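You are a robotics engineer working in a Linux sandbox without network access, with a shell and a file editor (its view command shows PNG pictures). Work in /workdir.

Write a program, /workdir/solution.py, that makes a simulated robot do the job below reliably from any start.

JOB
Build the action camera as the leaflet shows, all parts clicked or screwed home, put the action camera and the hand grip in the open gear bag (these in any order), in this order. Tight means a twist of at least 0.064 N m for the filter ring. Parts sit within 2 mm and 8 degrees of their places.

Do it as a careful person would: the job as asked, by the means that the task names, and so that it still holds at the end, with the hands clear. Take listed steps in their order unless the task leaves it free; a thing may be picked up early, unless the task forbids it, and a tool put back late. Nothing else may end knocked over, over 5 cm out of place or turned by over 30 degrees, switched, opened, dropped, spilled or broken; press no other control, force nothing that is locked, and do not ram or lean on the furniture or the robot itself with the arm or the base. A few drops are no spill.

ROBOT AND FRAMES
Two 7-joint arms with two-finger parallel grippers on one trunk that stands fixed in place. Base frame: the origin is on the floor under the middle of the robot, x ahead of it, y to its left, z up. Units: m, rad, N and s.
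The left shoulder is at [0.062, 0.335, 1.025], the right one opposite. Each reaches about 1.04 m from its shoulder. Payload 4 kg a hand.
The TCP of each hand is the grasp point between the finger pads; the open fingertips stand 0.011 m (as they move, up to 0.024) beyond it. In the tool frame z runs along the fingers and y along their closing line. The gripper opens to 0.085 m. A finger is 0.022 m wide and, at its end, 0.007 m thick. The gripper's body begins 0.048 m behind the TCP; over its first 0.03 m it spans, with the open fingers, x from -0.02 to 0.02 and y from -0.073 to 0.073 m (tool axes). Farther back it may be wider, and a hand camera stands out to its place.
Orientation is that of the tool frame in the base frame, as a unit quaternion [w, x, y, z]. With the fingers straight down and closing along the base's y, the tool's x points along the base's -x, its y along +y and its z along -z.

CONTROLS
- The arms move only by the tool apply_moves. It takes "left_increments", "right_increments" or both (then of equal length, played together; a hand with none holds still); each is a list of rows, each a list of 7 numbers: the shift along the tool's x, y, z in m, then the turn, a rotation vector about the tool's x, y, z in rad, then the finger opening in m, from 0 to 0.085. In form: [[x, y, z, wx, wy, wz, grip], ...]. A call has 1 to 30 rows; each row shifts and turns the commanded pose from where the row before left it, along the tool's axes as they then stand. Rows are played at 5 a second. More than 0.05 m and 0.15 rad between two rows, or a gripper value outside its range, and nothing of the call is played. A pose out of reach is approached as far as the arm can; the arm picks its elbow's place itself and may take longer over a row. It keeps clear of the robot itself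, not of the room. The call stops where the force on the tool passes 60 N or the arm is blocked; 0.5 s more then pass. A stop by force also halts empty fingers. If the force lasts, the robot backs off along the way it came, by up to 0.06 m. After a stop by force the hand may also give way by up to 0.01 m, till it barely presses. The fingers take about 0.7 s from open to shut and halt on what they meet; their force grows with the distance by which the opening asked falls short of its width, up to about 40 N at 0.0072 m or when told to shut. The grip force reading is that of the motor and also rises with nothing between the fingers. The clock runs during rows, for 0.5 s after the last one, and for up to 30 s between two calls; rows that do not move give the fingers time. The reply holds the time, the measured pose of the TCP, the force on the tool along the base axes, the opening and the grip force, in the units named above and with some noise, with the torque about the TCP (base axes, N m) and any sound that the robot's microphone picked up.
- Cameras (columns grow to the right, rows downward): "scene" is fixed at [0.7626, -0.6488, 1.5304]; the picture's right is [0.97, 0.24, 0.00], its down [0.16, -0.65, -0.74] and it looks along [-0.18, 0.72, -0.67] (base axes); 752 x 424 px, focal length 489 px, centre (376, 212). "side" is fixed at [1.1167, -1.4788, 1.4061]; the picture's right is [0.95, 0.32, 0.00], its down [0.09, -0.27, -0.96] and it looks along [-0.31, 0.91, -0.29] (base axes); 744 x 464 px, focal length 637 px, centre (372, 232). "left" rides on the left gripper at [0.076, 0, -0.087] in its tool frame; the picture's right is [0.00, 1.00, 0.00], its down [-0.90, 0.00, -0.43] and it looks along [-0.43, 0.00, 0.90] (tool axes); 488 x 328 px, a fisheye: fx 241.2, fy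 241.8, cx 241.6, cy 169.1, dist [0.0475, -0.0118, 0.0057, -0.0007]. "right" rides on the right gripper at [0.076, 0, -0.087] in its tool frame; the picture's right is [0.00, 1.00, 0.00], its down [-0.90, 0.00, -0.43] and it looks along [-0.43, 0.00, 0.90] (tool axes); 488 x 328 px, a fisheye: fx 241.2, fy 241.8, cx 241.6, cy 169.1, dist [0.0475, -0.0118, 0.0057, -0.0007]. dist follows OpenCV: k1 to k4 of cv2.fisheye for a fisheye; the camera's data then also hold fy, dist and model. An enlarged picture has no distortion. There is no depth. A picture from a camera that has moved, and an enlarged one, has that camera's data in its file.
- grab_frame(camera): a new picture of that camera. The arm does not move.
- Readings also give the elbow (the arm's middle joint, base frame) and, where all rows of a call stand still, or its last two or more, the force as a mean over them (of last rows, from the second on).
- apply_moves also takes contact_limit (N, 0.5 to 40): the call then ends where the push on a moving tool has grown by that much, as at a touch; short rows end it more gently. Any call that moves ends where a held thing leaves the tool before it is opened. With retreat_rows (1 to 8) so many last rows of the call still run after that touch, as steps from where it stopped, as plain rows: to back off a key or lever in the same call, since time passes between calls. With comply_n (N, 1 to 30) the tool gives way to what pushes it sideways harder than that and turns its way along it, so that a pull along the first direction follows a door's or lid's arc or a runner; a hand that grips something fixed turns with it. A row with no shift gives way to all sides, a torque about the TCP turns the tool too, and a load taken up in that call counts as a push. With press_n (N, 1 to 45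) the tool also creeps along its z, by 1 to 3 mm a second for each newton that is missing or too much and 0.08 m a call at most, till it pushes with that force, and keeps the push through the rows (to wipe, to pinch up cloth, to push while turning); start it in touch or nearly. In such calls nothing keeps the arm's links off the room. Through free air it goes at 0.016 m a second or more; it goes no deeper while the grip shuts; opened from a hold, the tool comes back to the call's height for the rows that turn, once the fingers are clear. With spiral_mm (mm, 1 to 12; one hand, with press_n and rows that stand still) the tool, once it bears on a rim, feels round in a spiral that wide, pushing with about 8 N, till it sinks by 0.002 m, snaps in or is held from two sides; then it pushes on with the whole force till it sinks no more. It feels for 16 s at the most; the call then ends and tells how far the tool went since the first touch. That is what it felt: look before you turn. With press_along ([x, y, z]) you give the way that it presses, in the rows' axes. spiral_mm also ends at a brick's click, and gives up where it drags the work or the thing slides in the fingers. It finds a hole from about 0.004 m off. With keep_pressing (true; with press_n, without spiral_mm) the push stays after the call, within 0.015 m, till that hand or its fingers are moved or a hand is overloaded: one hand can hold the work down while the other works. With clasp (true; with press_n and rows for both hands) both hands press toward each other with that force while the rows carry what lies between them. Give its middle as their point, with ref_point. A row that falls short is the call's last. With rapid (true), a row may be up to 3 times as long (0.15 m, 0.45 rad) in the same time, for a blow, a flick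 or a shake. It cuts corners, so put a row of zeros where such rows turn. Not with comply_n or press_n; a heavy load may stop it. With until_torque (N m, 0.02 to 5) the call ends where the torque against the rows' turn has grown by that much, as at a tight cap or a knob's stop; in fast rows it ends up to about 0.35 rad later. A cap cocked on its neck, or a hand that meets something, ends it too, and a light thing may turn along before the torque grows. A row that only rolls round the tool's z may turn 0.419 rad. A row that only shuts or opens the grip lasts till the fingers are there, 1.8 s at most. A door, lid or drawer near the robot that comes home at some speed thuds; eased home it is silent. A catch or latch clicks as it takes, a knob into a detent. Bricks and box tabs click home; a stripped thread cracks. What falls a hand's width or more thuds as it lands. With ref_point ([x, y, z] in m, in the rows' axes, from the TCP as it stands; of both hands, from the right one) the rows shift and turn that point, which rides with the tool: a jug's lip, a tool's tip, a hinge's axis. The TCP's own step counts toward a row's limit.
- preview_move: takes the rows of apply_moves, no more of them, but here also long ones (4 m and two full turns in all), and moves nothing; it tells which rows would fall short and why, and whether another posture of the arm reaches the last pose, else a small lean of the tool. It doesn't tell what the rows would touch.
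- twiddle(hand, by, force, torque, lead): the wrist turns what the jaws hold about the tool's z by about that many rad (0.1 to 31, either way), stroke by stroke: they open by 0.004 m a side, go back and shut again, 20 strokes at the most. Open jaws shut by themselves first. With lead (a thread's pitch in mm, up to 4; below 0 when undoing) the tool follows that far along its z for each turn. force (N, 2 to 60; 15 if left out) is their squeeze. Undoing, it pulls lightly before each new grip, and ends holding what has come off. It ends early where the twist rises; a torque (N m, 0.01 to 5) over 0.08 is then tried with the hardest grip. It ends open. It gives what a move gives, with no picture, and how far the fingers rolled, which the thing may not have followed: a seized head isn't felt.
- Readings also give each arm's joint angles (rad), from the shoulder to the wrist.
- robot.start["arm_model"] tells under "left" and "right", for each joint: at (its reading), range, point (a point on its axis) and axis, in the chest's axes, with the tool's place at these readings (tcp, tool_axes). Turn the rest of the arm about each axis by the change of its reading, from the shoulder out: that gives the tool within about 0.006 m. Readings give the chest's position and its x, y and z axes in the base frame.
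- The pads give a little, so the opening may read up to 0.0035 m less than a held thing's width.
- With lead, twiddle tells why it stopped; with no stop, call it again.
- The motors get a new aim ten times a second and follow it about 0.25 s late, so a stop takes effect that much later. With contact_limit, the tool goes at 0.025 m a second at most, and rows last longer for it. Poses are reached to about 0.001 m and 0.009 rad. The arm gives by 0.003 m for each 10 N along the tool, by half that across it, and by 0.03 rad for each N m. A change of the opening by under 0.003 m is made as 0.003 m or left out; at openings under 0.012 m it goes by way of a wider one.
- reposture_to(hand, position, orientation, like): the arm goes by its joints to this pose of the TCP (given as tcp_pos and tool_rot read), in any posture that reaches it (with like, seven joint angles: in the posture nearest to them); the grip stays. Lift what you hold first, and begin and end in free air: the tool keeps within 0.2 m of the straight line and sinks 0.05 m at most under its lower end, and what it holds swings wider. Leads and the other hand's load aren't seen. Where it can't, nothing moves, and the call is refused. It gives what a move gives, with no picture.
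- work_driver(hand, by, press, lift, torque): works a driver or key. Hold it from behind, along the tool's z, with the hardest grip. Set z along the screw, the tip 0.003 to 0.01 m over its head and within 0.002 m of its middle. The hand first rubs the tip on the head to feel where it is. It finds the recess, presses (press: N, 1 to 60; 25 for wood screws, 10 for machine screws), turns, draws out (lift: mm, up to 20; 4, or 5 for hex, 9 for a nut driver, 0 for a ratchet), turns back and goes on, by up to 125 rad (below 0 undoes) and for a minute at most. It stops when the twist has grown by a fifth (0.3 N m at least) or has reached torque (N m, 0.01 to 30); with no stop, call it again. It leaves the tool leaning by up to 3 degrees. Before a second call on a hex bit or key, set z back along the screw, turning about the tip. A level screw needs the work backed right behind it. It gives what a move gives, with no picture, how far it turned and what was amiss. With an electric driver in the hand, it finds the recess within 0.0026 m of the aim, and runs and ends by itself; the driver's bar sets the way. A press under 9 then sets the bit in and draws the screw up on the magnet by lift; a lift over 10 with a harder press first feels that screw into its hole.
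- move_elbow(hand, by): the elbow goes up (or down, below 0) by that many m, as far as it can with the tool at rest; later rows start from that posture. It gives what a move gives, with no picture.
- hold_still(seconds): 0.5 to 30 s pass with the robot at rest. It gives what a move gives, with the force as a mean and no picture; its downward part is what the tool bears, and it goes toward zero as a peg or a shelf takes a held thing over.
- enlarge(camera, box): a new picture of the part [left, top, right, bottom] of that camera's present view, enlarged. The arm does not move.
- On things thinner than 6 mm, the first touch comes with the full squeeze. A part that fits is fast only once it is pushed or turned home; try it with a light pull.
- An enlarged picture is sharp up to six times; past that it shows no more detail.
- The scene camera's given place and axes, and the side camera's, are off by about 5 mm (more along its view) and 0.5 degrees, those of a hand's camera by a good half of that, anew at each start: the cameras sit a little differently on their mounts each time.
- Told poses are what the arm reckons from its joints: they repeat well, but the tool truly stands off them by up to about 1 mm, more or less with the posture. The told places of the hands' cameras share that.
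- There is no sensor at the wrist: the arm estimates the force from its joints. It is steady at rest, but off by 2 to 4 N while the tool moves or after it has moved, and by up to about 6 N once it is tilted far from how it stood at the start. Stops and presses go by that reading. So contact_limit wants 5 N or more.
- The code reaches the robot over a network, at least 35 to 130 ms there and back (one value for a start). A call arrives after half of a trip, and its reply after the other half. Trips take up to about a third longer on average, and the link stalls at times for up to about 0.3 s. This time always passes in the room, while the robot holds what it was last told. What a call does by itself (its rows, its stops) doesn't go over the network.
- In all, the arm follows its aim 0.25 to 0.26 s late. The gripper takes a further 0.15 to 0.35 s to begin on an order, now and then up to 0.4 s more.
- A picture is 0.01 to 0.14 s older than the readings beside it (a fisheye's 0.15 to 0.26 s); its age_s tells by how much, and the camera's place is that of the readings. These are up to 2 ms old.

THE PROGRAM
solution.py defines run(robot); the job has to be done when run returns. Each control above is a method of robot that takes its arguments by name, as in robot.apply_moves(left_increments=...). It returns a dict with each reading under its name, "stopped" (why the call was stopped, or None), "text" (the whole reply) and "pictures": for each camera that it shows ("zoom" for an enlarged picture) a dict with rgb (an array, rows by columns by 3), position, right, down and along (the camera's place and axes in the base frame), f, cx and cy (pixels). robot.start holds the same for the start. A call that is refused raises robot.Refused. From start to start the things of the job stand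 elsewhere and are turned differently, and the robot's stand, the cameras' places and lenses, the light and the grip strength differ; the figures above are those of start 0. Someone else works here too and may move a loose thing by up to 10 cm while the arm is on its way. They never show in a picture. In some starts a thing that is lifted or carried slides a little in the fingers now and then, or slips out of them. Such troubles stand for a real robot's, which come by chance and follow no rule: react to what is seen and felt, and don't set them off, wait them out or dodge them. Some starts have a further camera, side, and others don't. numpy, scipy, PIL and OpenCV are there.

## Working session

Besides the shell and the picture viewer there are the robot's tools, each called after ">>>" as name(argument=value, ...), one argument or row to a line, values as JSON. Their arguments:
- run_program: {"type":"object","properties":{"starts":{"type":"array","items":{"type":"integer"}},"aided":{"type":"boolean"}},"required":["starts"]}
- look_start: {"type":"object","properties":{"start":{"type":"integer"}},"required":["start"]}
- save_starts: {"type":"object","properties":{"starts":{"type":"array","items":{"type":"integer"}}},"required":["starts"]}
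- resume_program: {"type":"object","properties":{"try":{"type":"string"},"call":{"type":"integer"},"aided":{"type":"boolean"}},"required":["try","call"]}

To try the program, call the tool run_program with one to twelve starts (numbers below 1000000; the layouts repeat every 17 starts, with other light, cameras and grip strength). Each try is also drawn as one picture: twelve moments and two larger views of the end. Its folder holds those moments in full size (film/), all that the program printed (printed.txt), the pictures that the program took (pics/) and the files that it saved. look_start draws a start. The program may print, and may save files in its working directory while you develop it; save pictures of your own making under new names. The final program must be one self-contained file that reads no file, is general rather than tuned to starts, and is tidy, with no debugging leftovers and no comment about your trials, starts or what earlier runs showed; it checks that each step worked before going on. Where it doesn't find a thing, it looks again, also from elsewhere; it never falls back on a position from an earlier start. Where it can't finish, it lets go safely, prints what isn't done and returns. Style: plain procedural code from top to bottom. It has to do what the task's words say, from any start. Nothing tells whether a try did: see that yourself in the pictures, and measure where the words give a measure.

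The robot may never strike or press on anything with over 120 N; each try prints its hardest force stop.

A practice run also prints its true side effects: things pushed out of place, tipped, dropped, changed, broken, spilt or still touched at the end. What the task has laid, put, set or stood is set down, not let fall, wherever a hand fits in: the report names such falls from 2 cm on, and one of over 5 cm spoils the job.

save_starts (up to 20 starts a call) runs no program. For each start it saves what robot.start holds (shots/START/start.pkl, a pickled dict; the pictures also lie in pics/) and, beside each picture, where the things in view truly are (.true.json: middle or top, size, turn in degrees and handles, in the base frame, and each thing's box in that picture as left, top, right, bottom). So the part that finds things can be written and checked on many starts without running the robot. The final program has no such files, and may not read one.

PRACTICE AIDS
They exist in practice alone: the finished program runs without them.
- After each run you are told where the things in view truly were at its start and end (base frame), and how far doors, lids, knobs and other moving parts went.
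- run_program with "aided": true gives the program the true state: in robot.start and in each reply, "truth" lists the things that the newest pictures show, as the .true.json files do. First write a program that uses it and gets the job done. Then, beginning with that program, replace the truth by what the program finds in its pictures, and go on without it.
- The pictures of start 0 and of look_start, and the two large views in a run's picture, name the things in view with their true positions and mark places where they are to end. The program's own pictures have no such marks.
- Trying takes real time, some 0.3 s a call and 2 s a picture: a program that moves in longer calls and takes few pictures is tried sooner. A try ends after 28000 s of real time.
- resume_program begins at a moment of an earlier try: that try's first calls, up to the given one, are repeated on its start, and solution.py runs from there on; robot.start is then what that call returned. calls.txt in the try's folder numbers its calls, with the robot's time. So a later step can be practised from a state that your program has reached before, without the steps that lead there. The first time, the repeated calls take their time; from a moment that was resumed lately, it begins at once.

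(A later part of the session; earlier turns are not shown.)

```bash
cd /workdir; cat src/j_handle.py src/k_build.py src/l_job.py
```

```text
# ---------------------------------------------------------------- picking up and setting down

def way_out(tool):
    """The direction in which the open fingers leave a thing: as near to upward as their faces allow."""
    return unit(UP - tool[2, 1] * tool[:3, 1])


def backed_off(tool, distance):
    return shift(distance * way_out(tool)) @ tool


def inspect(name):
    return measure(name, photograph(middle_of(placed(name)), radius_of(name) + 0.014))


def pick(name, hand, width, grasp):
    """Takes the thing up; returns False, with nothing touched, if the last look doesn't show it."""
    use(hand)
    travel(backed_off(state["at"][name] @ grasp, 0.035), opening_for(width))
    if not inspect(name):
        return False
    tool = state["at"][name] @ grasp
    straight(backed_off(tool, 0.028))
    if straight(backed_off(tool, 3 * MM), 5 * MM, contact_limit=8):
        raise Mishap(f"the fingers met something on the way to the {name}")
    settle(tool)
    set_fingers(0)
    if abs(reading("gripper_width") - width) > min(3.5 * MM, width / 2):
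        raise Mishap(f"the fingers missed the {name}")
    x, _, z = (inverse(tcp()) @ tool)[:3, 3]
    state.update(held=name, width=width, grip=shift(x, 0, z) @ inverse(grasp))
    pose = state["at"].pop(name)
    if name == "memory card" and state["holder"] is None:
        state["at"]["holder"], state["holder"] = pose, inverse(state["at"]["board"]) @ pose
        state["shapes"][name] = SHAPES[name]
    straight(raised(aim(), 0.016), 5 * MM)
    return True


def held_pose():
    return tcp() @ state["grip"]


def release():
    state["at"][state["held"]], state["held"] = held_pose(), None
    set_fingers(opening_for(state["width"]))
    straight(backed_off(aim(), 0.035), 0.01)


def set_down(goal, rise=0.02):
    """Lowers the held thing to the goal till it bears, and lets it go."""
    name = state["held"]
    travel(within_reach(raised(goal, rise) @ inverse(state["grip"])))
    measure_grip(photograph(carry(held_pose(), middle_of(state["shapes"][name])), radius_of(name) + 0.014))
    tool = goal @ inverse(state["grip"])
    settle(within_reach(raised(tool, rise - 4 * MM)))
    for _ in range(2):
        if not straight(tool, 5 * MM, contact_limit=6):
            straight(raised(tool, -0.02), 2 * MM, contact_limit=6)
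        if held_pose()[2, 3] < goal[2, 3] + 4 * MM:
            release()
            if not inspect(name):
                locate(name)
            return
        straight(raised(aim(), 5 * MM))
    raise Mishap(f"the {name} met something on its way down")


def put_aside(name, spared=()):
    """Moves a thing to a free spot, after whatever is in the way of that."""
    for _ in range(3):
        locate(name)
        goals = free_spots(name)
        choice = choose(name, goals)
        if not choice:
            other = obstacle(name, goals, spared)
            if not other:
                break
            put_aside(other, (name, *spared))
        elif pick(name, *choice[:3]):
            return set_down(choice[3])
    raise Mishap(f"the {name} can't be got at")


def fetch(name, goals_for, square_on=False):
    """Picks a thing up so that it can go to one of its goals, and returns that goal.
    Where there is no such way, the thing or what hinders it is first set down elsewhere."""
    for _ in range(5):
        locate(name)
        goals = goals_for(name)
        choice = choose(name, goals, square_on)
        if not choice:
            other = obstacle(name, goals, (), square_on)
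            put_aside(other or ("body" if name == "memory card" else name), (name,))
        elif pick(name, *choice[:3]):
            return choice[3]
    raise Mishap(f"the {name} can't be got at")


# ---------------------------------------------------------------- building

# The leaflet's order. For each part, in mm from the body's foot: its place along the body, its height when home,
# the height from which on it has to be in line, and that below which it has found its way in.
SEATS = {"memory card": (SLOT_X, 4, 13.5, 8), "battery": (BATTERY_X, 4, 14, 8), "lens module": (LENS_X, 4, 14, 12.5),
         "front cover": (0, 14, 28.5, 20), "filter ring": (LENS_X, 31.2, 40.5, 37), "lens cap": (LENS_X, 35, 41.5, 39),
         "shutter cap": (POST_X, 32, 36.5, 35.5)}
# For the parts that snap in, in mm: the height of the face that is pressed, and the opening of the fingers on it.
SNAPS = {"lens module": (24, 24), "front cover": (17, 24), "lens cap": (10, 0), "shutter cap": (9, 0)}
# Where to aim, along the tool's x and y in mm, as long as a part bears on a rim.
SIDESTEPS = ((0, 0), (0, 0), (0, 0.4), (0, -0.4), (0.5, 0), (-0.5, 0), (0, 0), (0.4, 0.6), (-0.4, -0.6), (-0.4, 0.6), (0.4, -0.6))


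def seats(name):
    x, z = SEATS[name][:2]
    count = 12 if name in ROUND else SAME.get(name, 1)
    return [(0, state["at"]["body"] @ shift(x * MM, 0, z * MM) @ turn(0, 0, 2 * np.pi * k / count)) for k in range(count)]


def place_body():
    """Sees to it that the body stands level, with room about it, where both arms work well."""
    for _ in range(3):
        body, costs = state["at"]["body"], spot_costs("body")
        if body[2, 2] > 0.999 and costs[cells_of(body[:3, 3])] < costs.min() + (2.5 if state["fitted"] else 0.8):
            return
        put_aside("body")


def height_in_body():
    return (inverse(state["at"]["body"]) @ held_pose())[2, 3] / MM


def tool_for(seat, height, x=0, y=0):
    """The tool pose that holds the part over its seat at this height, and aside along the tool's x and y, all in mm."""
    return state["at"]["body"] @ raised(seat, height * MM - seat[2, 3]) @ inverse(state["grip"]) @ shift(x * MM, y * MM, 0)


def press(*forces):
    """Presses along the fingers with one force after the other, till something snaps."""
    for force in forces:
        if not state["snapped"]:
            follow([aim()] * 6, press_n=force)


def hover(name, seat):
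    """Brings the held part near its seat, with the body in view, and measures both."""
    for _ in range(3):
        if strain(state["hand"], tool_for(seat, 56)) == np.inf:
            break
        travel(tool_for(seat, 56, -radius_of(name) / MM - 15))
        picture = photograph((held_pose()[:3, 3] + middle_of(placed("body"))) / 2, radius_of(name) / 2 + 0.05)
        measure_grip(picture)
        if measure("body", past_load(picture), 8 * MM):
            return
        locate("body")
    raise Mishap("the body isn't where it was seen")


def hook_cover(side):
    """Lowers one long wall of the cover beside the parts, draws the body along by it, and so levels the cover over them."""
    wall = shift(0, side * 21.1 * MM, 0)
    steps = ((-0.8, 1.6, 31, 0.12), (-0.8, 1.6, 25.5, 0.12), (-0.8, -1, 25.5, 0.12), (-0.8, -2, 25.5, 0), (0, -1.5, 25.5, 0))
    tools = [state["at"]["body"] @ shift(x * MM, side * y * MM, z * MM) @ wall @ turn(-side * tilt, 0, 0) @ inverse(state["grip"] @ wall)
             for x, y, z, tilt in steps]
    settle(tools[0])
    if follow([pose for a, b in zip(tools, tools[1:]) for pose in between(state["hand"], a, b, 2 * MM, 0.025)], contact_limit=8):
        return False
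    state["at"]["body"] = state["at"]["body"] @ shift(0, -side * 1.5 * MM, 0)
    return True


def insert(name, seat):
    """Lines the held part up with its seat, given in the body's frame, pushes it in and lets it go."""
    _, home, entry, inside_at = SEATS[name]
    hover(name, seat)
    straight(tool_for(seat, 56))
    if straight(tool_for(seat, entry + 4), 5 * MM, contact_limit=8):
        raise Mishap(f"the {name} met something on its way down")
    state["snapped"] = False
    for attempt, sidestep in enumerate(SIDESTEPS):
        picture = photograph((held_pose()[:3, 3] + middle_of(placed("body"))) / 2, 0.046)
        measure_grip(picture)
        if not measure("body", past_load(picture), sure=0.5 * MM) and not measure("body", past_load(picture)):
            raise Mishap("the body isn't where it was seen")
        idle = push()
        if name != "front cover":
            settle(tool_for(seat, entry + 2, *sidestep), (0.35 if name == "memory card" else 0.6) * MM)
        if name != "front cover" or hook_cover((-1) ** attempt):
            straight(tool_for(seat, home - 3, *sidestep), 2 * MM, contact_limit=6)
            press(10)
        if height_in_body() < inside_at:
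            if name in SNAPS:
                press(18)
            ease_off(idle)
            return release()
        ease_off(idle)
        straight(raised(aim(), (entry + 4 - height_in_body()) * MM), 5 * MM)
        settle(tool_for(seat, entry + 4))
    raise Mishap(f"the {name} doesn't go in")


def over_seat(name, opening, tips, roll=None):
    """The tool pose with its fingertips so many mm above the fitted part's foot, at the least strain or at this roll."""
    seat = state["at"]["body"] @ state["fitted"][name]
    place = shift(*seat[:2, 3], seat[2, 3] + tips * MM + fingertip(opening))
    if roll is not None:
        x, y, _ = place[:3, 3] - SHOULDER[state["hand"]]
        return place @ fingers_down(np.arctan2(y, x) + np.pi + roll)
    yaws = np.arctan2(seat[1, 0], seat[0, 0]) + np.arange(0, 2 * np.pi, np.pi / 6 if name in ROUND else np.pi)
    return min((place @ fingers_down(yaw) for yaw in yaws), key=lambda tool: strain(state["hand"], tool))


def gap_of(name):
    """How many mm the part last put in stands above its home; where it isn't there, it counts as loose again."""
    picture = photograph(middle_of(placed("body")), 0.052)
    if not measure("body", picture, 8 * MM):
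        raise Mishap("the body isn't where it was seen")
    seat, others = state["at"]["body"] @ state["fitted"][name], moved(state["at"]["body"], state["bare"])["solids"]
    doubt = np.array([0.4 * MM, 0.4 * MM, 2 * MM, 0.01, 0.01, 0.01])
    fits = [refine(SHAPES[name], raised(seat, height * MM), picture, doubt, others) for height in np.arange(0, 9, 1.5)]
    pose, share = max(fits, key=lambda fit: fit[1])
    if share < FOUND:
        del state["fitted"][name]
        state["shapes"]["body"] = state["bare"]
        raise Mishap(f"the {name} isn't in its place")
    return (pose - seat)[2, 3] / MM


def snap_home(name):
    """Presses the part down with the fingertips till it has snapped in."""
    face, opening = SNAPS[name][0], SNAPS[name][1] * MM
    for attempt in range(4):
        gap = gap_of(name)
        if gap < (1.2 if state["snapped"] else 0.6 if attempt else -np.inf):
            return
        state["snapped"] = False
        travel(over_seat(name, opening, face + gap + 16), opening)
        straight(over_seat(name, opening, face - 4), 3 * MM, contact_limit=6)
        press(18, 26, 33, 39, 45)
        straight(raised(aim(), 0.04), 0.01)
        set_fingers(opening_for(GRIPS[name][0][0] * MM))
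    raise Mishap(f"the {name} doesn't snap in")


def body_turn(picture, most):
    """How far the body has turned clockwise about the lens, up to most; its place is corrected."""
    before, shape = state["at"]["body"], state["shapes"]["body"]
    lens = shift(LENS_X * MM, 0, 0)
    starts = np.array([shift(x, y, 0) @ before @ lens @ turn(0, 0, -angle) @ inverse(lens)
                       for angle in np.arange(-0.1, most + 0.1, 0.05) for x, y in square(4 * MM, 2 * MM)])
    state["at"]["body"] = search(shape, starts, [picture], 2 * MM, FLAT * 0.1, 6)[0]
    if not measure("body", picture, sure=MM):
        raise Mishap("the body isn't where it was seen")
    return -rotvec_of(inverse(before) @ state["at"]["body"])[2]


def screw_home(name):
    """Screws the ring on, stroke by stroke, till it is down and takes the body round with it.
    The hand presses meanwhile, so that the body holds still up to well over the twist that is asked for."""
    (width,), height, depth = GRIPS[name]
    width, turned = width * MM, 0
    for _ in range(9):
        travel(over_seat(name, width, 35, 2.55), opening_for(width))
        gap = gap_of(name)
        if turned > 0.15 and gap < 1:
            return
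        tool = over_seat(name, width, gap + height - depth, 2.55)
        straight(raised(tool, 0.02))
        if straight(raised(tool, 3 * MM), 5 * MM, contact_limit=8):
            raise Mishap(f"the fingers met something on the way to the {name}")
        settle(tool)
        idle, state["snapped"] = push(), False
        set_fingers(0)
        if abs(reading("gripper_width") - width) > 3.5 * MM:
            raise Mishap(f"the fingers missed the {name}")
        press(15)
        for _ in range(3):
            start = aim()
            follow([start @ turn(0, 0, angle) for angle in np.linspace(0, 1.7, 13)[1:]], press_n=15)
            turned = body_turn(photograph(middle_of(placed("body")), 0.055), 1.7)
            if turned > 0.15:
                break
        ease_off(idle)
        set_fingers(opening_for(width))
        straight(raised(aim(), 0.03), 0.01)
    raise Mishap(f"the {name} doesn't screw down")


def fit(name):
    """Puts a part in its place, unless it is there already, and makes it fast."""
    if name in state["fitted"]:
        travel(over_seat(name, OPEN, 50), OPEN)
    else:
        place_body()
        goal = fetch(name, seats, square_on=True)
        seat = inverse(state["at"]["body"]) @ goal
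        insert(name, seat)
        del state["at"][name]
        state["fitted"][name], state["bare"] = seat, state["shapes"]["body"]
        state["shapes"]["body"] = exposed(joined(state["bare"], moved(seat, SHAPES[name]), overlap=0))
    if name in SNAPS:
        snap_home(name)
    elif name == "filter ring":
        screw_home(name)
    elif gap_of(name) > 1.8:
        raise Mishap(f"the {name} doesn't sit in its place")


# ---------------------------------------------------------------- packing

def locate_bag():
    picture = look_at("bag", 0.36, 0.17)
    known = state["at"]["bag"]
    starts = spread("bag", np.eye(4), known[:2, 3] + square(0.12, 0.015), np.full(GRID.shape[:2], TABLE), 0.15)
    pose, score = search(SHAPES["bag"], starts, [masked(picture, solids_but("bag", *state["packed"]), 2 * MM)], 0.008, FLAT * 0.3, finest=0.6 * MM)
    if score < 0.05:
        raise Mishap("the bag isn't where it was seen")
    state["at"]["bag"] = pose


def bag_spots(name):
    """Goals on the bag's floor: for the camera across its middle, for the hand grip beside that."""
    bag, heights = state["at"]["bag"], grown(relief(name), 6 * MM)
    if name == "body":
        places = [(x, y, z, side * np.pi / 2) for x in (-6, 0, 6) for y in (-6, 0, 6) for z in (0, 6, 12) for side in (1, -1)]
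    else:
        places = [(x, y, z, 0) for x in (-52, -46, 46, 52) for y in (-12, 0, 12) for z in (0, 4, 8)]
    goals = [(0.25 * z + 0.02 * abs(y), bag @ shift(x * MM, y * MM, (z + 3) * MM) @ turn(0, 0, yaw)) for x, y, z, yaw in places]
    return [(cost, goal) for cost, goal in goals if headroom(goal, points_of(state["shapes"][name]), heights) > -2 * MM]


def pack(name):
    locate_bag()
    goal = fetch(name, bag_spots)
    # The leaflet stands beside the bag, so the way leads in from the board's side.
    travel(shift(0.05 * UP - 0.17 * backward()) @ goal @ inverse(state["grip"]))
    set_down(goal, 0.14)
    state["packed"].append(name)
    straight(within_reach(raised(aim(), 0.085)))
    straight(shift(-0.17 * backward()) @ aim())


# ---------------------------------------------------------------- the job

def recover():
    """Frees the hand and lifts it clear."""
    if state["held"]:
        straight(raised(aim(), 0.02))
        goal = min(free_spots(state["held"]), key=lambda goal: goal[0] + strain(state["hand"], goal[1] @ inverse(state["grip"])))[1]
        set_down(state["at"]["holder"] if state["held"] == "memory card" else goal)
    elif tcp()[2, 3] < TABLE + 0.2:
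        set_fingers(min(reading("gripper_width") + 0.01, OPEN))
        straight(raised(aim(), 0.04))


def run(robot):
    state.update(robot=robot, reading=robot.start, opening=OPEN, held=None, holder=None, snapped=False, at={}, tint={},
                 aim={}, offset={}, calibrated=[], fitted={}, packed=[], mount={hand: MOUNT for hand in HANDS},
                 shapes=dict(SHAPES, **{"memory card": joined(SHAPES["holder"], SHAPES["memory card"])}))
    for hand in reversed(HANDS):
        state["hand"] = hand
        state["aim"][hand] = tcp()
        state["offset"][hand] = (told_camera(robot.start["pictures"][hand]) @ inverse(MOUNT) - tcp())[:3, 3]
    use("right")
    work(robot, [(fit, name) for name in SEATS] + [(pack, "body"), (pack, "hand grip")])


def work(robot, steps):
    for attempt in range(8):
        try:
            if attempt:
                recover()
            survey()
            if "body" not in state["packed"]:
                locate("body")
            while steps:
                step, name = steps[0]
                step(name)
                steps.pop(0)
            break
        except (Mishap, robot.Refused) as mishap:
            print(f"{steps[0][1]}: {mishap}")
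    try:
        if steps:
            recover()
        park()
    except (Mishap, robot.Refused) as mishap:
        print(mishap)
    print("not done: " + ", ".join(f"{step.__name__} the {name}" for step, name in steps) if steps else "done")
```

```bash
cd /workdir; cat dev/layer.py dev/build.sh; cat src/b_shapes.py src/c_parts.py src/d_fit.py
```

```text
# ================================================================ development only
import resource, pickle, time, sys, traceback
np.set_printoptions(precision=2, suppress=True, linewidth=200)
DEV = dict(calls=0, pics=0, fits=[], meta=[], truth={}, depth=0)
LOGF = open('log.txt', 'w')
TRUE = {'body': 'action camera', 'battery': 'camera battery'}
def log(*a):
    print(f"[{DEV['calls']}] {state['reading']['time']:.0f}s" + ' ' * DEV['depth'], *a, file=LOGF, flush=True)
def brief(v):
    if isinstance(v, np.ndarray) and v.shape == (4, 4):
        return f"<{v[0,3]*1e3:.1f},{v[1,3]*1e3:.1f},{v[2,3]*1e3:.1f} y{np.degrees(np.arctan2(v[1,0],v[0,0])):.1f} t{np.degrees(np.arccos(min(abs(v[2,2]),1))):.1f}>"
    if isinstance(v, dict): return f"pic{v.get('n')}"
    if isinstance(v, (list, tuple)): return '[' + ','.join(brief(x) for x in v[:4]) + ']'
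    if isinstance(v, (float, np.floating)): return f"{v:.3f}"
    return getattr(v, '__name__', str(v))[:40]
_ask = ask
def ask(method, **arguments):
    DEV['calls'] += 1
    r = _ask(method, **arguments)
    for t in r.get('truth') or []:
        old = DEV['truth'].get(t['name']); DEV['truth'][t['name']] = t
        if old and np.linalg.norm(np.subtract(old['centre'], t['centre'])) > 0.006 and t['name'] not in [TRUE.get(n, n) for n in (state['held'], *state['fitted'])]:
            log('TRUTH moved', t['name'], old['centre'], '->', t['centre'], t.get('yaw'), t.get('tilt'))
    extra = [l[:160] for l in r['text'].split('\n') if l and not l.startswith(('left_', 'right_', 'chest', 'time', 'right joints')) and 'as much as was asked' not in l and 'joints allow' not in l]
    if method != 'enlarge' and extra: log('TEXT', extra)
    if 'press_n' in arguments or 'contact_limit' in arguments:
        log('press %s' % arguments['press_n'] if 'press_n' in arguments else 'guard' + (' STOP' if r['stopped'] else ''), brief(tcp()), 'F', reading('ft_force'), 'Tz', reading('ft_torque')[2], 'w', reading('gripper_width'),
            'in body %s' % ((inverse(state['at']['body']) @ held_pose())[:3, 3] * 1e3) if state['held'] and 'body' in state['at'] else '')
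    return r
_photograph = photograph
def photograph(*a):
    p = _photograph(*a); DEV['pics'] += 1; p['n'] = DEV['pics']
    DEV['meta'].append(dict({k: p[k] for k in ('n', 'hand', 'tool', 'f', 'centre')}, w=reading('gripper_width'), tint=state['tint'].get(p['hand']), truth=dict(DEV['truth']),
        state={k: (dict(v) if isinstance(v, dict) else list(v) if isinstance(v, list) else v) for k, v in state.items() if k not in ('robot', 'reading')}))
    return p
_refine = refine
def refine(shape, pose, picture, doubt, others=(), expected=None):
    out, share = _refine(shape, pose, picture, doubt, others, expected)
    DEV['fits'].append(dict(n=picture['n'], by=sys._getframe(1).f_code.co_name, shape=shape, pose=out, start=pose, share=share, tool=picture['tool'], blinds=[*picture['blinds'], *others], mount=state['mount'][picture['hand']]))
    DEV.setdefault('shares', []).append(round(float(share), 2))
    return out, share
def traced(name):
    f = globals()[name]
    def g(*a, **k):
        big = name in ('fit', 'pack', 'survey', 'put_aside', 'insert', 'screw_home', 'set_down', 'recover', 'pick')
        if name in ('fit', 'pack'):
            pickle.dump(({k: v for k, v in state.items() if k not in ('robot', 'reading')}), open(f"state_{DEV['calls']}.pkl", 'wb'))
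        if big: log('>', name, *[brief(x) for x in a]); DEV['depth'] += 1
        c0 = DEV['calls']; DEV['shares'] = []; t0 = time.process_time()
        before = state['grip'] if name == 'measure_grip' else state['at'].get(a[0]) if name == 'measure' else None
        try: r = f(*a, **k)
        except Mishap as m:
            if big: log('MISHAP', m)
            raise
        finally: DEV['depth'] -= big
        note = ''
        if name == 'measure_grip':
            d = state['grip'] @ inverse(before); note = f"d={(state['grip']-before)[:3,3]*1e3} r={np.degrees(rotvec_of(d))}"
        if name == 'measure': note = brief(state['at'][a[0]]) + f" d={(state['at'][a[0]]-before)[:3,3]*1e3}"
        if name == 'locate':
            t = DEV['truth'].get(TRUE.get(a[0], a[0])); note = brief(state['at'][a[0]]) + (f" true {t['centre']} {t['yaw']} {t['tilt']}" if t else '')
        if name == 'locate_bag': note = brief(state['at']['bag']) + str(DEV['truth'].get('open gear bag', {}).get('centre'))
        if name == 'survey': note = ' '.join(f"{n}{brief(p)}" for n, p in state['at'].items())
        if name == 'calibrate':
            e = inverse(MOUNT) @ state['mount'][state['hand']]; note = f"{e[:3,3]*1e3} {np.degrees(rotvec_of(e))}"
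        if name == 'settle':
            e = inverse(a[0]) @ tcp(); log('settle', (e[:3, 3] * 1e3).round(2), np.degrees(rotvec_of(e)).round(2), 'calls', DEV['calls'] - c0); return r
        if not big or name == 'survey': log(name, *[brief(x) for x in a[:1 if name == 'sits' else 2]], '=', brief(r) if r is not None else '', note, DEV['shares'] or '', f"{time.process_time()-t0:.1f}s")
        return r
    g.__name__ = name; globals()[name] = g
for _n in ('fit', 'pack', 'survey', 'put_aside', 'insert', 'screw_home', 'set_down', 'recover', 'pick', 'locate', 'locate_bag', 'measure', 'measure_grip', 'gap_of', 'hook_cover', 'body_turn', 'calibrate', 'find_part', 'find_furniture', 'settle'): traced(_n)
_run = run
def run(robot):
    try:
        if RESUME:
            state.update(pickle.load(open(RESUME, 'rb')), robot=robot, reading=robot.start)
            robot.start['pictures'] = {h: dict(cx=241.6, cy=169.1, f=241.2, dist=[0.0475], rgb=np.zeros((328, 488, 3))) for h in HANDS}
            ask('hold_still', seconds=0.5)
            steps = [(fit, n) for n in SEATS if n not in state['fitted']] + [(pack, n) for n in ('body', 'hand grip') if n not in state['packed']]
            real = survey, locate
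            def restore(*a): globals().update(survey=real[0], locate=real[1])
            globals().update(survey=restore if 'body' in state['packed'] else lambda: None, locate=restore)
            work(robot, steps)
        else: _run(robot)
    except Exception:
        print(traceback.format_exc()[-1500:])
    finally:
        pickle.dump((DEV['meta'], DEV['fits']), open('fits.pkl', 'wb')); print('calls', DEV['calls'], 'pics', DEV['pics'], 'time', state['reading']['time'], 'cpu %.0f' % time.process_time(), 'rss', resource.getrusage(resource.RUSAGE_SELF).ru_maxrss // 1024)
cd /workdir
if [ "$1" = final ]; then cat src/[a-z]_*.py > solution.py; else cat src/[a-z]_*.py dev/layer.py > solution.py; echo "RESUME = '$1'" >> solution.py; fi
python3 -m py_compile solution.py && wc -l solution.py


# ---------------------------------------------------------------- shapes
# A shape holds convex solids (rows of planes), edge samples (point, tangent, the normals of the two
# faces that meet there, 1 if seen only as an outline) and paint samples (point, normal, colour).

# Ranges of log(red / green), log(blue / green) and brightness, where the board's mat is neutral.
COLOURS = {"dark": ((-0.15, 0.04), (0.0, 0.25), (0, 0.48)), "grey": ((-0.12, 0.0), (0.06, 0.2), (0.2, 1.1)),
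           "white": ((-0.1, 0.02), (0.03, 0.2), (0.5, 9)), "blue": ((-0.8, 0.0), (0.24, 1.3), (0, 1.2)),
           "orange": ((0.3, 0.9), (-1.5, -0.1), (0.2, 9)), "teal": ((-2.5, -0.3), (-0.1, 0.3), (0.1, 9)),
           "red": ((0.45, 2.5), (-0.25, 0.25), (0.15, 9)), "yellow": ((0.15, 0.5), (-3, -0.8), (0.1, 9)),
           "pale": ((-0.05, 0.03), (-0.04, 0.05), (0.3, 9)), "wood": ((0.05, 0.22), (-0.5, -0.09), (0.3, 9))}


def oblong(length, width, cut=(0, 0), x=0.0, y=0.0):
    a, b = length / 2, width / 2
    half = [(a, -b), (a, b)] if not cut[0] else [(a - cut[0], -b), (a, cut[1] - b), (a, b - cut[1]), (a - cut[0], b)]
    return np.vstack([half, -np.array(half)]) + (x, y)


def circle(diameter, x=0.0, y=0.0, count=24):
    angle = np.arange(count) * 2 * np.pi / count
    return np.c_[np.cos(angle), np.sin(angle)] * diameter / 2 / np.cos(np.pi / count) + (x, y)


def edge_samples(a, b, normal_a, normal_b, spacing, outline_only=False):
    count = max(1, int(np.linalg.norm(b - a) / spacing))
    points = a + np.outer((np.arange(count) + 0.5) / count, b - a)
    return np.hstack([points * MM, np.tile([*unit(b - a), *normal_a, *normal_b, outline_only], (count, 1))])


def paint_samples(corners, normal, colour, spacing):
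    middle, sides = corners.mean(0), np.roll(corners, -1, 0) - corners
    count = int(np.linalg.norm(corners - middle, axis=1).max() / spacing)
    a, b = np.mgrid[-count:count + 1, -count:count + 1].reshape(2, -1, 1) * spacing
    points = middle + a * unit(sides[0]) + b * np.cross(normal, unit(sides[0]))
    inward = unit(np.cross(normal, sides))
    depth = (points @ inward.T - (corners * inward).sum(1)).min(1)
    points = points[depth >= min(depth.max() - 1e-6, spacing / 3)]
    return np.hstack([points * MM, np.tile([*normal, list(COLOURS).index(colour)], (len(points), 1))])


def block(outline, levels, colour="dark", spacing=2.0):
    """A convex upright solid. A level is a height, or a height and how far the outline is set in there."""
    outward = unit(np.roll(outline, -1, 0) - outline)[:, ::-1] * (1, -1)
    mitre = outward + np.roll(outward, 1, 0)
    mitre /= (mitre * outward).sum(1, keepdims=True)
    levels = [level if isinstance(level, tuple) else (level, 0) for level in levels]
    loops = [np.c_[outline - inset * mitre, np.full(len(outline), z)] for z, inset in levels]
    bands = [unit(np.cross(np.roll(a, -1, 0) - a, b - a)) for a, b in zip(loops, loops[1:])]
    faces = [np.tile(-UP, (len(outline), 1)), *bands, np.tile(UP, (len(outline), 1))]
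    edges = []
    paint = [paint_samples(loops[0][::-1], -UP, colour, 2 * spacing), paint_samples(loops[-1], UP, colour, 2 * spacing)]
    for i in range(len(outline)):
        j = (i + 1) % len(outline)
        for k, loop in enumerate(loops):
            edges.append(edge_samples(loop[i], loop[j], faces[k][i], faces[k + 1][i], spacing))
        for low, high, band in zip(loops, loops[1:], bands):
            if high[0, 2] - low[0, 2] > 1.5 * spacing:
                edges.append(edge_samples(low[j], high[j], band[i], band[j], spacing, len(outline) > 8))
                paint.append(paint_samples(np.array([low[i], low[j], high[j], high[i]]), band[i], colour, 3 * spacing))
    planes = [np.c_[band, (band * loop).sum(1) * MM] for band, loop in zip(bands, loops)]
    planes = np.vstack([*planes, [*-UP, -levels[0][0] * MM], [*UP, levels[-1][0] * MM]])
    return {"solids": [planes], "edges": np.vstack(edges), "paint": np.vstack(paint)}


def mark(outline, z, colour=None, spacing=2.0):
    """An outline drawn on an upward face; of two corners, a line."""
    corners = np.c_[outline, np.full(len(outline), z)]
    ends = np.roll(corners, -1, 0) if len(corners) > 2 else corners[1:]
    edges = [edge_samples(a, b, UP, UP, spacing) for a, b in zip(corners, ends)]
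    paint = paint_samples(corners, UP, colour, 2 * spacing) if colour else np.zeros((0, 7))
    return {"solids": [], "edges": np.vstack(edges), "paint": paint}


def moved(pose, shape):
    spin, edges, paint = pose[:3, :3].T, shape["edges"].copy(), shape["paint"].copy()
    edges[:, :3], paint[:, :3] = carry(pose, edges[:, :3]), carry(pose, paint[:, :3])
    edges[:, 3:12] = (edges[:, 3:12].reshape(-1, 3) @ spin).reshape(-1, 9)
    paint[:, 3:6] = paint[:, 3:6] @ spin
    solids = [np.c_[s[:, :3] @ spin, s[:, 3] + s[:, :3] @ spin @ pose[:3, 3]] for s in shape["solids"]]
    return {"solids": solids, "edges": edges, "paint": paint}


def joined(*shapes, overlap=3.0):
    """One shape of several; later paint covers the earlier paint that lies within overlap of it."""
    paint = shapes[0]["paint"]
    for shape in shapes[1:]:
        apart = cKDTree(shape["paint"][:, :3]).query(paint[:, :3])[0]
        paint = np.vstack([paint[apart > overlap * MM], shape["paint"]])
    return {"solids": [solid for shape in shapes for solid in shape["solids"]],
            "edges": np.vstack([shape["edges"] for shape in shapes]), "paint": paint}


def crossing(points, ways, planes, margin=0.0):
    """At what shares of their ways the points enter and leave a solid that is grown by margin."""
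    outside = points @ planes[:, :3].T - planes[:, 3] - margin
    rate = ways @ planes[:, :3].T
    share = -outside / np.where(rate == 0, 1e-12, rate)
    return np.where(rate < 0, share, 0).max(1).clip(0), np.where(rate >= 0, share, 1).min(1)


def hidden(points, eye, solids, margin=0.0):
    """Which points have a solid between them and the eye."""
    result = np.zeros(len(points), bool)
    for planes in solids:
        result |= np.less(*crossing(points, eye - points, planes, margin))
    return result


def exposed(shape):
    """The shape without the samples that can't be seen from above."""
    eyes = np.c_[circle(0.3, count=8), np.full(8, 0.2)]
    covered = {key: np.all([hidden(shape[key][:, :3], eye, shape["solids"], -0.15 * MM) for eye in eyes], 0)
               for key in ("edges", "paint")}
    return dict(shape, **{key: shape[key][~covered[key]] for key in covered})


def visible_edges(shape, eye):
    edges = shape["edges"]
    ray = unit(eye - edges[:, :3])
    a, b = (ray * edges[:, 6:9]).sum(1), (ray * edges[:, 9:12]).sum(1)
    # Beside a face seen almost edge-on, only its outer border can be told.
    crease = np.minimum(a, b) > 0.06
    outline = (a * b < 0) & (np.maximum(a, b) > 0)
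    edges = edges[outline | (crease & (edges[:, 12] == 0))]
    return edges[~hidden(edges[:, :3], eye, shape["solids"], -0.15 * MM)]


def points_of(shape):
    return np.vstack([shape["edges"][:, :3], shape["paint"][:, :3]])


def middle_of(shape):
    return (shape["edges"][:, :3].min(0) + shape["edges"][:, :3].max(0)) / 2


# ---------------------------------------------------------------- the things of the job
# Each stands on its origin. Their sizes are given in mm.

def line(a, b, z, spacing=2.0):
    return mark(np.array([a, b]), z, None, spacing)


TABLE = 0.74
CASE = oblong(73.7, 47.7, (6.6, 4.4))
LENS_X, BATTERY_X, POST_X, SLOT_X = -15.5, 13.95, 20.0, 29.0

SHAPES = {
    "body": joined(
        dict(block(CASE, [0.7, 14]), solids=block(CASE, [0, 13])["solids"]),
        mark(oblong(8.64, 41.46, x=29.4), 13, "grey", 1.5), mark(oblong(3.04, 33.05, x=SLOT_X), 13, "dark", 1.5),
        line((-34.13, -13.8), (-34.13, 13.8), 14), *[line((x, -20.5), (x, 20.5), 13) for x in (3.2, 5.8, 22.17)],
        *[line((-34.13, 13.8 * side), (-16.8, 21.16 * side), 14) for side in (1, -1)],
        *[line((-16.8, 21.16 * side), (22, 21.16 * side), 14) for side in (1, -1)], overlap=2),
    "memory card": joined(block(oblong(2.15, 32), [0, 24], "blue", 1.0), *[
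        moved(turn(0, 0, side) @ turn(0, np.pi / 2, 0), mark(oblong(9.4, 22.1, x=-16.3), 1.08, "pale", 1.0))
        for side in (0, np.pi)], overlap=1.9),
    "battery": joined(block(oblong(15, 40.6), [(0, 0.8), 0.8, 24], "orange", 1.5), mark(oblong(10.1, 24.1), 24.2, "white", 1.5), overlap=2),
    "lens module": joined(block(oblong(36.1, 41.1), [(0, 0.9), 0.9, 24], "grey"), block(circle(18.8), [24, 34.85, (36, 0.96)]),
                          mark(circle(14), 36.2, "blue")),
    "front cover": joined(block(oblong(74.1, 48.2, (6.8, 4.5)), [0, (17, 0.28)], "teal"), mark(circle(20.9, LENS_X), 17),
                          block(circle(5.45, POST_X, count=12), [17, 21.1, (22.1, 1)])),
    "filter ring": joined(block(circle(28.6), [0, (10, 0.35)], "white", 1.2), mark(circle(21), 9.9, "blue", 1.2), overlap=2),
    "lens cap": block(circle(35.4), [0, 8.5, (10, 1.15)], "dark", 1.5),
    "shutter cap": block(circle(13.57), [0, 7.74, (9, 1.19)], "red", 1.0),
    "hand grip": joined(block(circle(33.3), [2, 19]), block(circle(33), [19, (60, 1.3)], "yellow"),
                        block(circle(33), [(60, 1.3), 80], "yellow"), block(circle(33.8), [80, 90, (93.8, 7)]),
                        block(circle(5.85, count=12), [93.8, 99], "white")),
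    "holder": joined(block(oblong(13.7, 41.65), [0, 8.85], "wood"), mark(oblong(3.7, 33.7), 8.85)),
    "board": exposed(joined(dict(mark(oblong(560, 250), 0, "wood", 10), edges=np.zeros((0, 13))),
                            block(oblong(500, 190), [0, 9], "wood", 10), mark(oblong(490, 182), 9, "pale", 10), overlap=15)),
    "leaflet": moved(turn(np.pi / 3, 0, 0), joined(
        dict(mark(oblong(422, 304, y=154), 0, "pale", 10), solids=block(oblong(422, 304, y=154), [-4, 0], "pale", 50)["solids"]),
        *[line((-203, y), (203, y), 0, 10) for y in (98, 187, 274)],
        mark(oblong(106, 68, (8, 6), 100, 48), 0, "teal", 4), mark(circle(48, 78, 48), 0, "dark", 4),
        mark(oblong(70, 24, x=-103, y=52), 0, "teal", 4), overlap=8)),
    "bag": dict(joined(block(oblong(161, 111), [0, (122, -3)], "pale", 6), *[
        moved(turn(np.pi / 2 * side, 0, 0), mark(oblong(150, 5, y=113 * side), -58, "orange", 3)) for side in (1, -1)]),
        solids=[block(wall, [0, top], spacing=50)["solids"][0] for wall, top in (
            (oblong(170, 8, y=57), 125), (oblong(170, 8, y=-57), 125), (oblong(8, 120, x=82), 125),
            (oblong(8, 120, x=-82), 125), (oblong(160, 110), 3))]),
}
ROUND = ("filter ring", "lens cap", "shutter cap", "hand grip")
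# The turns about its upright after which a thing looks and fits the same.
SAME = {"memory card": 2, "battery": 2, "lens module": 2, "board": 2, "bag": 2}


def pads_shape(opening):
    """The two finger pads in the tool's frame."""
    arc = np.linspace(0, np.pi / 2, 5)
    corner = np.c_[6.07 + 4.9 * np.cos(arc), 4.9 * np.sin(arc) - 4.9]
    pad = block(np.vstack([(-10.97, -37.42), (10.97, -37.42), corner, corner[::-1] * (-1, 1)]), [0, 5.06, 6.61], "dark", 1.0)
    x, y, z = pad["edges"][:, :3].T / MM
    pad["edges"] = pad["edges"][(y > -37.4) | (z > 5) | (abs(x) > 10.9)]
    pad = moved(shift(0, opening / 2 + 6.61 * MM, fingertip(opening)) @ turn(np.pi / 2, 0, 0), pad)
    return joined(pad, moved(turn(0, 0, np.pi), pad), overlap=0)


@cache
def fingers_shape(opening):
    """The pads, and what carries them."""
    half, tip = opening / 2 / MM, fingertip(opening) / MM
    links = np.float32([(half + 1, tip - 42), (half + 12, tip - 38), (half + 31, tip - 46),
                        (62 + half / 6, tip - 88 - min(half / 2, 12)), (62 + half / 6, -95), (8, -95)])
    finger = moved(turn(np.full(3, 2 * np.pi / 3**1.5)), joined(
        block(oblong(7.4, 33.5, x=half + 10.3, y=tip - 23.25), [-7.5, 7.5]),
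        block(cv2.convexHull(links)[:, 0].astype(float), [-18, 18], spacing=3), overlap=0))
    return joined(pads_shape(opening), finger, moved(turn(0, 0, np.pi), finger), overlap=0)


PALM = joined(
    block(oblong(40, 74), [-104, -48], spacing=4), block(circle(76, count=12), [-330, -104], spacing=6),
    block(oblong(23, 33, x=-41.5), [-121, -85], spacing=3), block(oblong(44, 88, x=55), [-165, -141], spacing=5),
    block(oblong(40, 12, x=55), [-125, -104], spacing=4),
    moved(shift(0.0816, 0, -0.1) @ turn(0, -0.445, 0), block(oblong(24, 32), [-12, 12], spacing=3)), overlap=0)
MOUNT = shift(0.076, 0, -0.087) @ turn(0, -0.445, 0) @ turn(0, 0, np.pi / 2)


# ---------------------------------------------------------------- fitting shapes to pictures

def camera_of(picture):
    return picture["tool"] @ state["mount"][picture["hand"]]


def pixels(picture, points):
    """Pixel places of points given in the camera's frame."""
    return points[..., :2] / np.maximum(points[..., 2:], 1e-3) * picture["f"] + picture["centre"]


def inside(picture, places, margin=0):
    size = picture["image"].shape[1::-1]
    return ((places > margin) & (places < np.subtract(size, 1 + margin))).all(-1)


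def edge_offsets(picture, places, normals, blur):
    """Offset along each normal to the sharp edges near it, and the trust in that offset."""
    steps = np.arange(-int(2.5 * blur) - 7, int(2.5 * blur) + 8)
    lines = places[:, None] + steps[:, None] * normals[:, None]
    tangents = normals[:, None, ::-1] * (1, -1)
    profile = sum(cv2.remap(picture["image"], (lines + k * tangents).astype(np.float32), None, cv2.INTER_LINEAR,
                            borderMode=cv2.BORDER_REPLICATE) for k in (-3, -1.5, 0, 1.5, 3)) / 5
    slope = profile[:, 2:] - profile[:, :-2]
    steep = np.linalg.norm(slope, axis=2)
    here, before, after = steep[:, 4:-4], steep[:, 3:-5], steep[:, 5:-3]
    # A shadow's border is as steep a few pixels to both sides; a thing's edge isn't.
    sharp = (here - np.minimum(steep[:, :-8], steep[:, 8:]) * 1.3) / (profile[:, 5:-5].mean(2) + 25)
    strength = np.where((here >= before) & (here > after), np.clip((sharp - 0.02) / 0.1, 0, 1), 0)
    place = steps[5:-5] + 0.5 * (before - after) / np.minimum(before + after - 2 * here, -1e-6)
    weight = strength * np.exp(-0.5 * (np.where(strength > 0, place, 0) / blur) ** 2)
    total = weight.sum(1)
    return (weight * place).sum(1) / (total + 1e-9), np.minimum(total, 1)


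def edge_terms(shape, pose, picture, blur, others=()):
    """Normal equations for a small move of the shape in its own frame, and the trust in each edge."""
    camera = camera_of(picture)
    view = inverse(camera) @ pose
    edges = visible_edges(shape, inverse(view)[:3, 3])
    world = carry(pose, edges[:, :3])
    edges = edges[~hidden(world, camera[:3, 3], [*others, *picture["blinds"]], 0.5 * MM)]
    edges = edges[inside(picture, pixels(picture, carry(view, edges[:, :3])), 4)]
    if not len(edges):
        return np.zeros((6, 6)), np.zeros(6), np.zeros(0)
    points = carry(view, edges[:, :3])
    places = pixels(picture, points)
    along = pixels(picture, carry(view, edges[:, :3] + MM * edges[:, 3:6])) - places
    normals = unit(along)[:, ::-1] * (1, -1)
    offsets, trust = edge_offsets(picture, places, normals, blur)
    scale = picture["f"] / points[:, 2:]
    push = np.c_[normals, -(normals * points[:, :2]).sum(1) / points[:, 2]] * scale @ view[:3, :3]
    slopes = np.c_[push, np.cross(edges[:, :3], push)]
    # Edges seen end-on crowd their samples together and count for less.
    weight = trust * np.linalg.norm(along, axis=1) / (scale[:, 0] * MM) / (4 * blur**2)
    return slopes.T * weight @ slopes, slopes.T * weight @ offsets, trust


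def motion(step):
    return shift(step[:3]) @ turn(step[3:])


def adjoint(pose):
    """Takes a small move given in a frame at pose to the same move in the outer frame."""
    spin = pose[:3, :3]
    return np.block([[spin, np.cross(pose[:3, 3], spin.T).T], [np.zeros((3, 3)), spin]])


def refine(shape, pose, picture, doubt, others=(), expected=None):
    """The pose fitted to the picture's edges, and the share of its edges that show there.
    doubt tells how far it may be from the expected pose, along and about the base axes."""
    expected = pose if expected is None else expected
    for blur in (2, 1.5, 1.5, 1, 1, 1):
        normal, pull, trust = edge_terms(shape, pose, picture, blur, others)
        axes = np.kron(np.eye(2), pose[:3, :3]) / doubt[:, None]
        off = np.r_[pose[:3, 3] - expected[:3, 3], rotvec_of(pose @ inverse(expected))] / doubt
        pose = pose @ motion(np.linalg.solve(normal + axes.T @ axes, pull - axes.T @ off))
    return pose, trust.sum() / max(len(trust), 25)


def colour_share(shape, pose, picture, others=()):
    """How much of the shape's paint shows in the picture, of what should be in sight."""
    camera, paint = camera_of(picture), moved(pose, shape)["paint"]
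    paint = paint[(unit(camera[:3, 3] - paint[:, :3]) * paint[:, 3:6]).sum(1) > 0.2]
    paint = paint[~hidden(paint[:, :3], camera[:3, 3], [*moved(pose, shape)["solids"], *others], -0.15 * MM)]
    agreement, within, _ = look_up(picture, colour_maps(picture), lambda x, y: paint[:, 6].astype(int),
                                   inverse(camera)[None], paint[:, :3])
    return (agreement * within).sum() / max(within.sum(), 5)
```

```bash
cd /workdir; cat src/e_search.py src/f_find.py; ls runs | tail -15; ls runs/017_start35
```

```text
# ---------------------------------------------------------------- searching pictures for shapes

BINS = 12


def sharp_edges(image):
    """Mask of the sharp edges in a picture, and the direction across each."""
    dx, dy = cv2.Sobel(image, -1, 1, 0, scale=0.25), cv2.Sobel(image, -1, 0, 1, scale=0.25)
    xx, xy, yy = (cv2.GaussianBlur((a * b).sum(2), (0, 0), 0.8) for a, b in ((dx, dx), (dx, dy), (dy, dy)))
    angle = 0.5 * np.arctan2(2 * xy, xx - yy)
    steep = np.linalg.norm(dx * np.cos(angle)[..., None] + dy * np.sin(angle)[..., None], axis=2)
    rows, columns = np.indices(steep.shape, np.float32)
    beside = {k: cv2.remap(steep, columns + k * np.cos(angle), rows + k * np.sin(angle), cv2.INTER_LINEAR)
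              for k in (-4, -1, 1, 4)}
    rise = steep - 1.3 * np.minimum(beside[-4], beside[4])
    mask = (steep >= np.maximum(beside[-1], beside[1])) & (rise > 0.05 * (image.mean(2) + 25))
    mask &= steep > 2.5 * np.percentile(steep, 30)
    _, labels, stats, _ = cv2.connectedComponentsWithStats(mask.astype(np.uint8))
    return mask & (stats[labels, cv2.CC_STAT_AREA] >= 8), angle


def edge_distances(picture):
    """For each edge direction, how many pixels away the nearest such edge is."""
    if "distances" not in picture:
        mask, angle = sharp_edges(picture["image"])
        picture["distances"] = np.array([
            cv2.distanceTransform((~mask | (np.cos(2 * (angle - np.pi * k / BINS)) < 0.8)).astype(np.uint8), cv2.DIST_L2, 3)
            for k in range(BINS)])
    return picture["distances"]


def colour_maps(picture):
    """For each colour, how well each pixel agrees with it."""
    if "colours" not in picture:
        image = picture["image"] + 8
        value = picture["image"].max(2)
        features = (np.log(image[..., 0] / image[..., 1]), np.log(image[..., 2] / image[..., 1]), value / np.percentile(value, 85))
        picture["colours"] = np.array([
            np.clip(1 - sum(np.maximum(np.maximum(low - feature, feature - high), 0) / softness
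                            for feature, (low, high), softness in zip(features, ranges, (0.06, 0.06, 0.15))), 0, 1)
            for ranges in COLOURS.values()], np.float32)
    return picture["colours"]


def thinned(samples, count):
    return samples[np.random.default_rng(0).permutation(len(samples))[:count]].astype(np.float32)


def look_up(picture, maps, layer, views, points):
    """Values of the maps where the points fall in each view, and whether they fall inside."""
    height, width = maps.shape[1:]
    x, y, z = (views[:, k, :3] @ points.T + views[:, k, 3:] for k in range(3))
    z = np.maximum(z, np.float32(0.01))
    scale = np.float32(picture["f"]) / z
    column, row = ((v * scale + np.float32(c + 0.5)).astype(np.int32) for v, c in zip((x, y), picture["centre"]))
    within = (column >= 0) & (column < width) & (row >= 0) & (row < height)
    index = (layer(x / z, y / z) * height + row) * width + column
    return maps.take(index, mode="clip"), within & picture["free"].take(row * width + column, mode="clip"), scale


def edge_match(edges, views, eyes, picture, tolerance):
    a, b = (eyes @ edges[:, k:k + 3].T > (edges[:, :3] * edges[:, k:k + 3]).sum(1) for k in (6, 9))
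    dx, dy, dz = (views[:, k, :3] @ edges[:, 3:6].T for k in range(3))

    def direction(x, y):
        return np.rint(np.arctan2(x * dz - dx, dy - y * dz) * np.float32(BINS / np.pi)).astype(np.int32) % BINS

    distance, within, scale = look_up(picture, edge_distances(picture), direction, views, edges[:, :3])
    closeness = 1 / (1 + np.minimum(distance / (scale * np.float32(tolerance) + 0.7), 10) ** 2)
    seen = within & ((a != b) | (a & (edges[:, 12] == 0)))
    return ((closeness - np.float32(0.35)) * seen).sum(1) / (edges[:, 12] == 0).sum()


def paint_match(paint, views, eyes, picture):
    agreement, within, _ = look_up(picture, colour_maps(picture), lambda x, y: paint[:, 6].astype(np.int32), views, paint[:, :3])
    seen = within & (eyes @ paint[:, 3:6].T > (paint[:, :3] * paint[:, 3:6]).sum(1))
    return ((agreement - np.float32(0.4)) * seen).mean(1)


def match(shape, poses, pictures, tolerance, count):
    """How well the edges and colours of the shape at each pose agree with the pictures."""
    edges, paint = thinned(shape["edges"], count), thinned(shape["paint"], count // 2)
    score = np.zeros(len(poses))
    for picture in pictures:
        for chunk in np.array_split(np.arange(len(poses)), len(poses) * count // 100000 + 1):
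            views = (inverse(camera_of(picture)) @ poses[chunk]).astype(np.float32)
            eyes = -(views[:, None, :3, 3] @ views[:, :3, :3])[:, 0]
            score[chunk] += edge_match(edges, views, eyes, picture, tolerance) + 0.5 * paint_match(paint, views, eyes, picture)
    return score


def nudged(poses, steps, middle):
    """The poses shifted, and turned about the shape's middle, along the outer frame's axes."""
    spin = Rotation.from_rotvec(steps[:, 3:]).as_matrix()
    result = poses.copy()
    result[:, :3, :3] = spin @ poses[:, :3, :3]
    result[:, :3, 3] += steps[:, :3] + (poses[:, :3, :3] - result[:, :3, :3]) @ middle
    return result


def search(shape, starts, pictures, tolerance, limits, keep=12, finest=0.3 * MM):
    """Breeds the starts, each within the limits, toward the pose that matches best; returns it and its score."""
    points, middle = shape["edges"][:, :3], middle_of(shape)
    radius = np.linalg.norm(points - middle, axis=1).mean()
    probes = np.c_[thinned(points, 8), np.ones(8)].T
    random = np.random.default_rng(0)
    parent, steps = np.arange(len(starts)), np.zeros((len(starts), 6))
    while True:
        poses = nudged(starts[parent], steps, middle)
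        score = match(shape, poses, pictures, tolerance, int(np.clip(30 * radius / tolerance, 150, 400)))
        if tolerance < finest:
            return poses[score.argmax()], score.max()
        places, best = poses[:, :3] @ probes, []
        while len(best) < keep and score.max() > -np.inf:
            best.append(score.argmax())
            score[np.linalg.norm(places - places[best[-1]], axis=1).mean(1) < 1.5 * tolerance] = -np.inf
        brood = np.repeat(best, (240 / np.sqrt(1 + np.arange(len(best)))).astype(int))
        jitter = random.normal(size=(len(brood), 6)) * random.uniform(0.3, 1.3, (len(brood), 1))
        jitter *= tolerance * np.array([1, 1, 1.5, 1.5 / radius, 1.5 / radius, 1 / radius])
        parent = parent[np.r_[best, brood]]
        steps = np.vstack([steps[best], np.clip(steps[brood] + jitter, -limits, limits)])
        tolerance *= 0.78


# ---------------------------------------------------------------- the map of the table

CELL = 2 * MM
CORNER = np.array([0.1, -0.6])
GRID = CORNER + CELL * np.dstack(np.mgrid[:550, :620])
FLAT = np.array([1.0, 1.0, 0.0, 0.0, 0.0, 1.0])


def cells_of(points):
    cells = np.rint((points[..., :2] - CORNER) / CELL).astype(int).clip(0, np.subtract(GRID.shape[:2], 1))
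    return cells[..., 0], cells[..., 1]


def placed(name):
    return moved(state["at"][name], state["shapes"][name])


def relief(*left_out):
    """Height of the table and of all that stands on it, cell by cell."""
    heights = np.full(GRID.shape[:2], TABLE, np.float32)
    for name in set(state["at"]) - set(left_out):
        shape = placed(name)
        window = tuple(slice(max(cells.min() - 4, 0), cells.max() + 5) for cells in cells_of(shape["edges"]))
        sky = np.insert(GRID[window].reshape(-1, 2), 2, TABLE + 1, axis=1)
        for planes in shape["solids"]:
            enter, leave = crossing(sky, -UP, planes)
            heights[window] = np.maximum(heights[window], np.where(enter < leave, TABLE + 1 - enter, 0).reshape(GRID[window].shape[:2]))
    return heights


def masked(picture, solids, margin):
    """The picture with the pixels left out that show these solids."""
    camera = camera_of(picture)
    height, width = picture["free"].shape
    places = np.dstack(np.meshgrid(np.arange(1.5, width, 4), np.arange(1.5, height, 4)))
    far = carry(camera, np.insert((places.reshape(-1, 2) - picture["centre"]) / picture["f"], 2, 1, axis=1))
    covered = hidden(far, camera[:3, 3], solids, margin).reshape(places.shape[:2]).astype(np.uint8)
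    return dict(picture, free=picture["free"] & (cv2.resize(covered, (width, height), interpolation=cv2.INTER_NEAREST) == 0))


def rests(name):
    """The ways a thing can lie on a level top with its middle over the origin, the upright one first."""
    quarter = np.pi / 2
    tumbles = {"memory card": [(0, quarter, 0)], "battery": [(0, quarter, 0), (quarter, 0, 0), (0, np.pi, 0)],
               "lens module": [(0, quarter, 0), (quarter, 0, 0)], "shutter cap": [(0, quarter, 0)], "hand grip": [(0, quarter, 0)]}
    shape, poses = state["shapes"][name], [np.eye(4)]
    for tumble in tumbles.get(name, []):
        tumbled = moved(turn(tumble), shape)
        poses.append(shift(*-middle_of(tumbled)[:2], -tumbled["edges"][:, 2].min()) @ turn(tumble))
    return poses


def spread(name, rest, places, heights, yaw_step):
    """Poses of a thing that rests at each of the places, turned every way."""
    upright = rest[2, 2] > 0.9
    span = yaw_step if upright and name in ROUND else 2 * np.pi / (SAME.get(name, 1) if upright else 1)
    poses = np.tile([turn(0, 0, yaw) @ rest for yaw in np.arange(0, span - 1e-6, yaw_step)], (len(places), 1, 1, 1))
    poses[:, :, :3, 3] += np.c_[places, heights[cells_of(places)]][:, None]
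    return poses.reshape(-1, 4, 4)


def square(half, step):
    count = int(round(half / step))
    return np.mgrid[-count:count + 1, -count:count + 1].reshape(2, -1).T * step


def blobs(colour, size, pictures, heights, count):
    """The places where a patch of this colour and size stands out most from what is around."""
    points = np.dstack([GRID, heights + 0.6 * size])[::2, ::2].astype(np.float32)
    evidence = np.zeros(points.shape[:2], np.float32)
    for picture in pictures:
        view = inverse(camera_of(picture))[None].astype(np.float32)
        agreement, within, _ = look_up(picture, colour_maps(picture), lambda x, y: colour, view, points.reshape(-1, 3))
        evidence += (agreement * within).reshape(evidence.shape)
    smooth = cv2.GaussianBlur(evidence, (0, 0), size / CELL / 6)
    xx, xy, yy = (cv2.Sobel(smooth, -1, 2 - k, k) for k in range(3))
    contrast = -(xx + yy) - 0.7 * np.hypot(xx - yy, 2 * xy)
    peaks = (contrast >= cv2.dilate(contrast, np.ones((5, 5)))) & (heights[::2, ::2] < TABLE + 0.06)
    return points[peaks][np.argsort(-contrast[peaks])[:count], :2]


def find_furniture(name, pictures):
    """Pose of the board, the leaflet or the bag."""
    places = np.array([0.6, 0.0]) + square(0.42, 0.03)
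    starts = spread(name, np.eye(4), places, np.full(GRID.shape[:2], TABLE), 0.2)
    return search(SHAPES[name], starts, pictures, 0.015, FLAT * 0.3, finest=1.2 * MM)


def find_part(name, pictures, heights):
    """Pose of a part that may lie anywhere, good to a few mm."""
    shape = state["shapes"][name] if name == "body" else SHAPES[name]
    size = np.sort(np.ptp(shape["edges"][:, :3], axis=0))[1]
    shares = np.bincount(shape["paint"][:, 6].astype(int)) / len(shape["paint"])
    peaks = np.vstack([blobs(colour, size, pictures, heights, 7) for colour in np.flatnonzero(shares > 0.12)])
    places = (peaks[:, None] + square(0.012, 0.006)).reshape(-1, 2)
    starts = np.vstack([spread(name, rest, places, heights, 0.35) for rest in rests(name)])
    return search(state["shapes"][name], starts, pictures, 0.004, FLAT * 0.3, finest=0.8 * MM)
014_start33
015_start0
016_start38
017_start34
017_start35
017_start36
017_start37
017_start39
017_start40
017_start41
017_start43
017_start44
017_start45
017_start46
017_start48
calls.txt
film
film.png
fits.pkl
log.txt
pics
printed.txt
solution.py
state_149.pkl
state_172.pkl
state_196.pkl
state_232.pkl
state_262.pkl
state_286.pkl
state_310.pkl
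state_334.pkl
state_42.pkl
state_95.pkl
state_97.pkl
```

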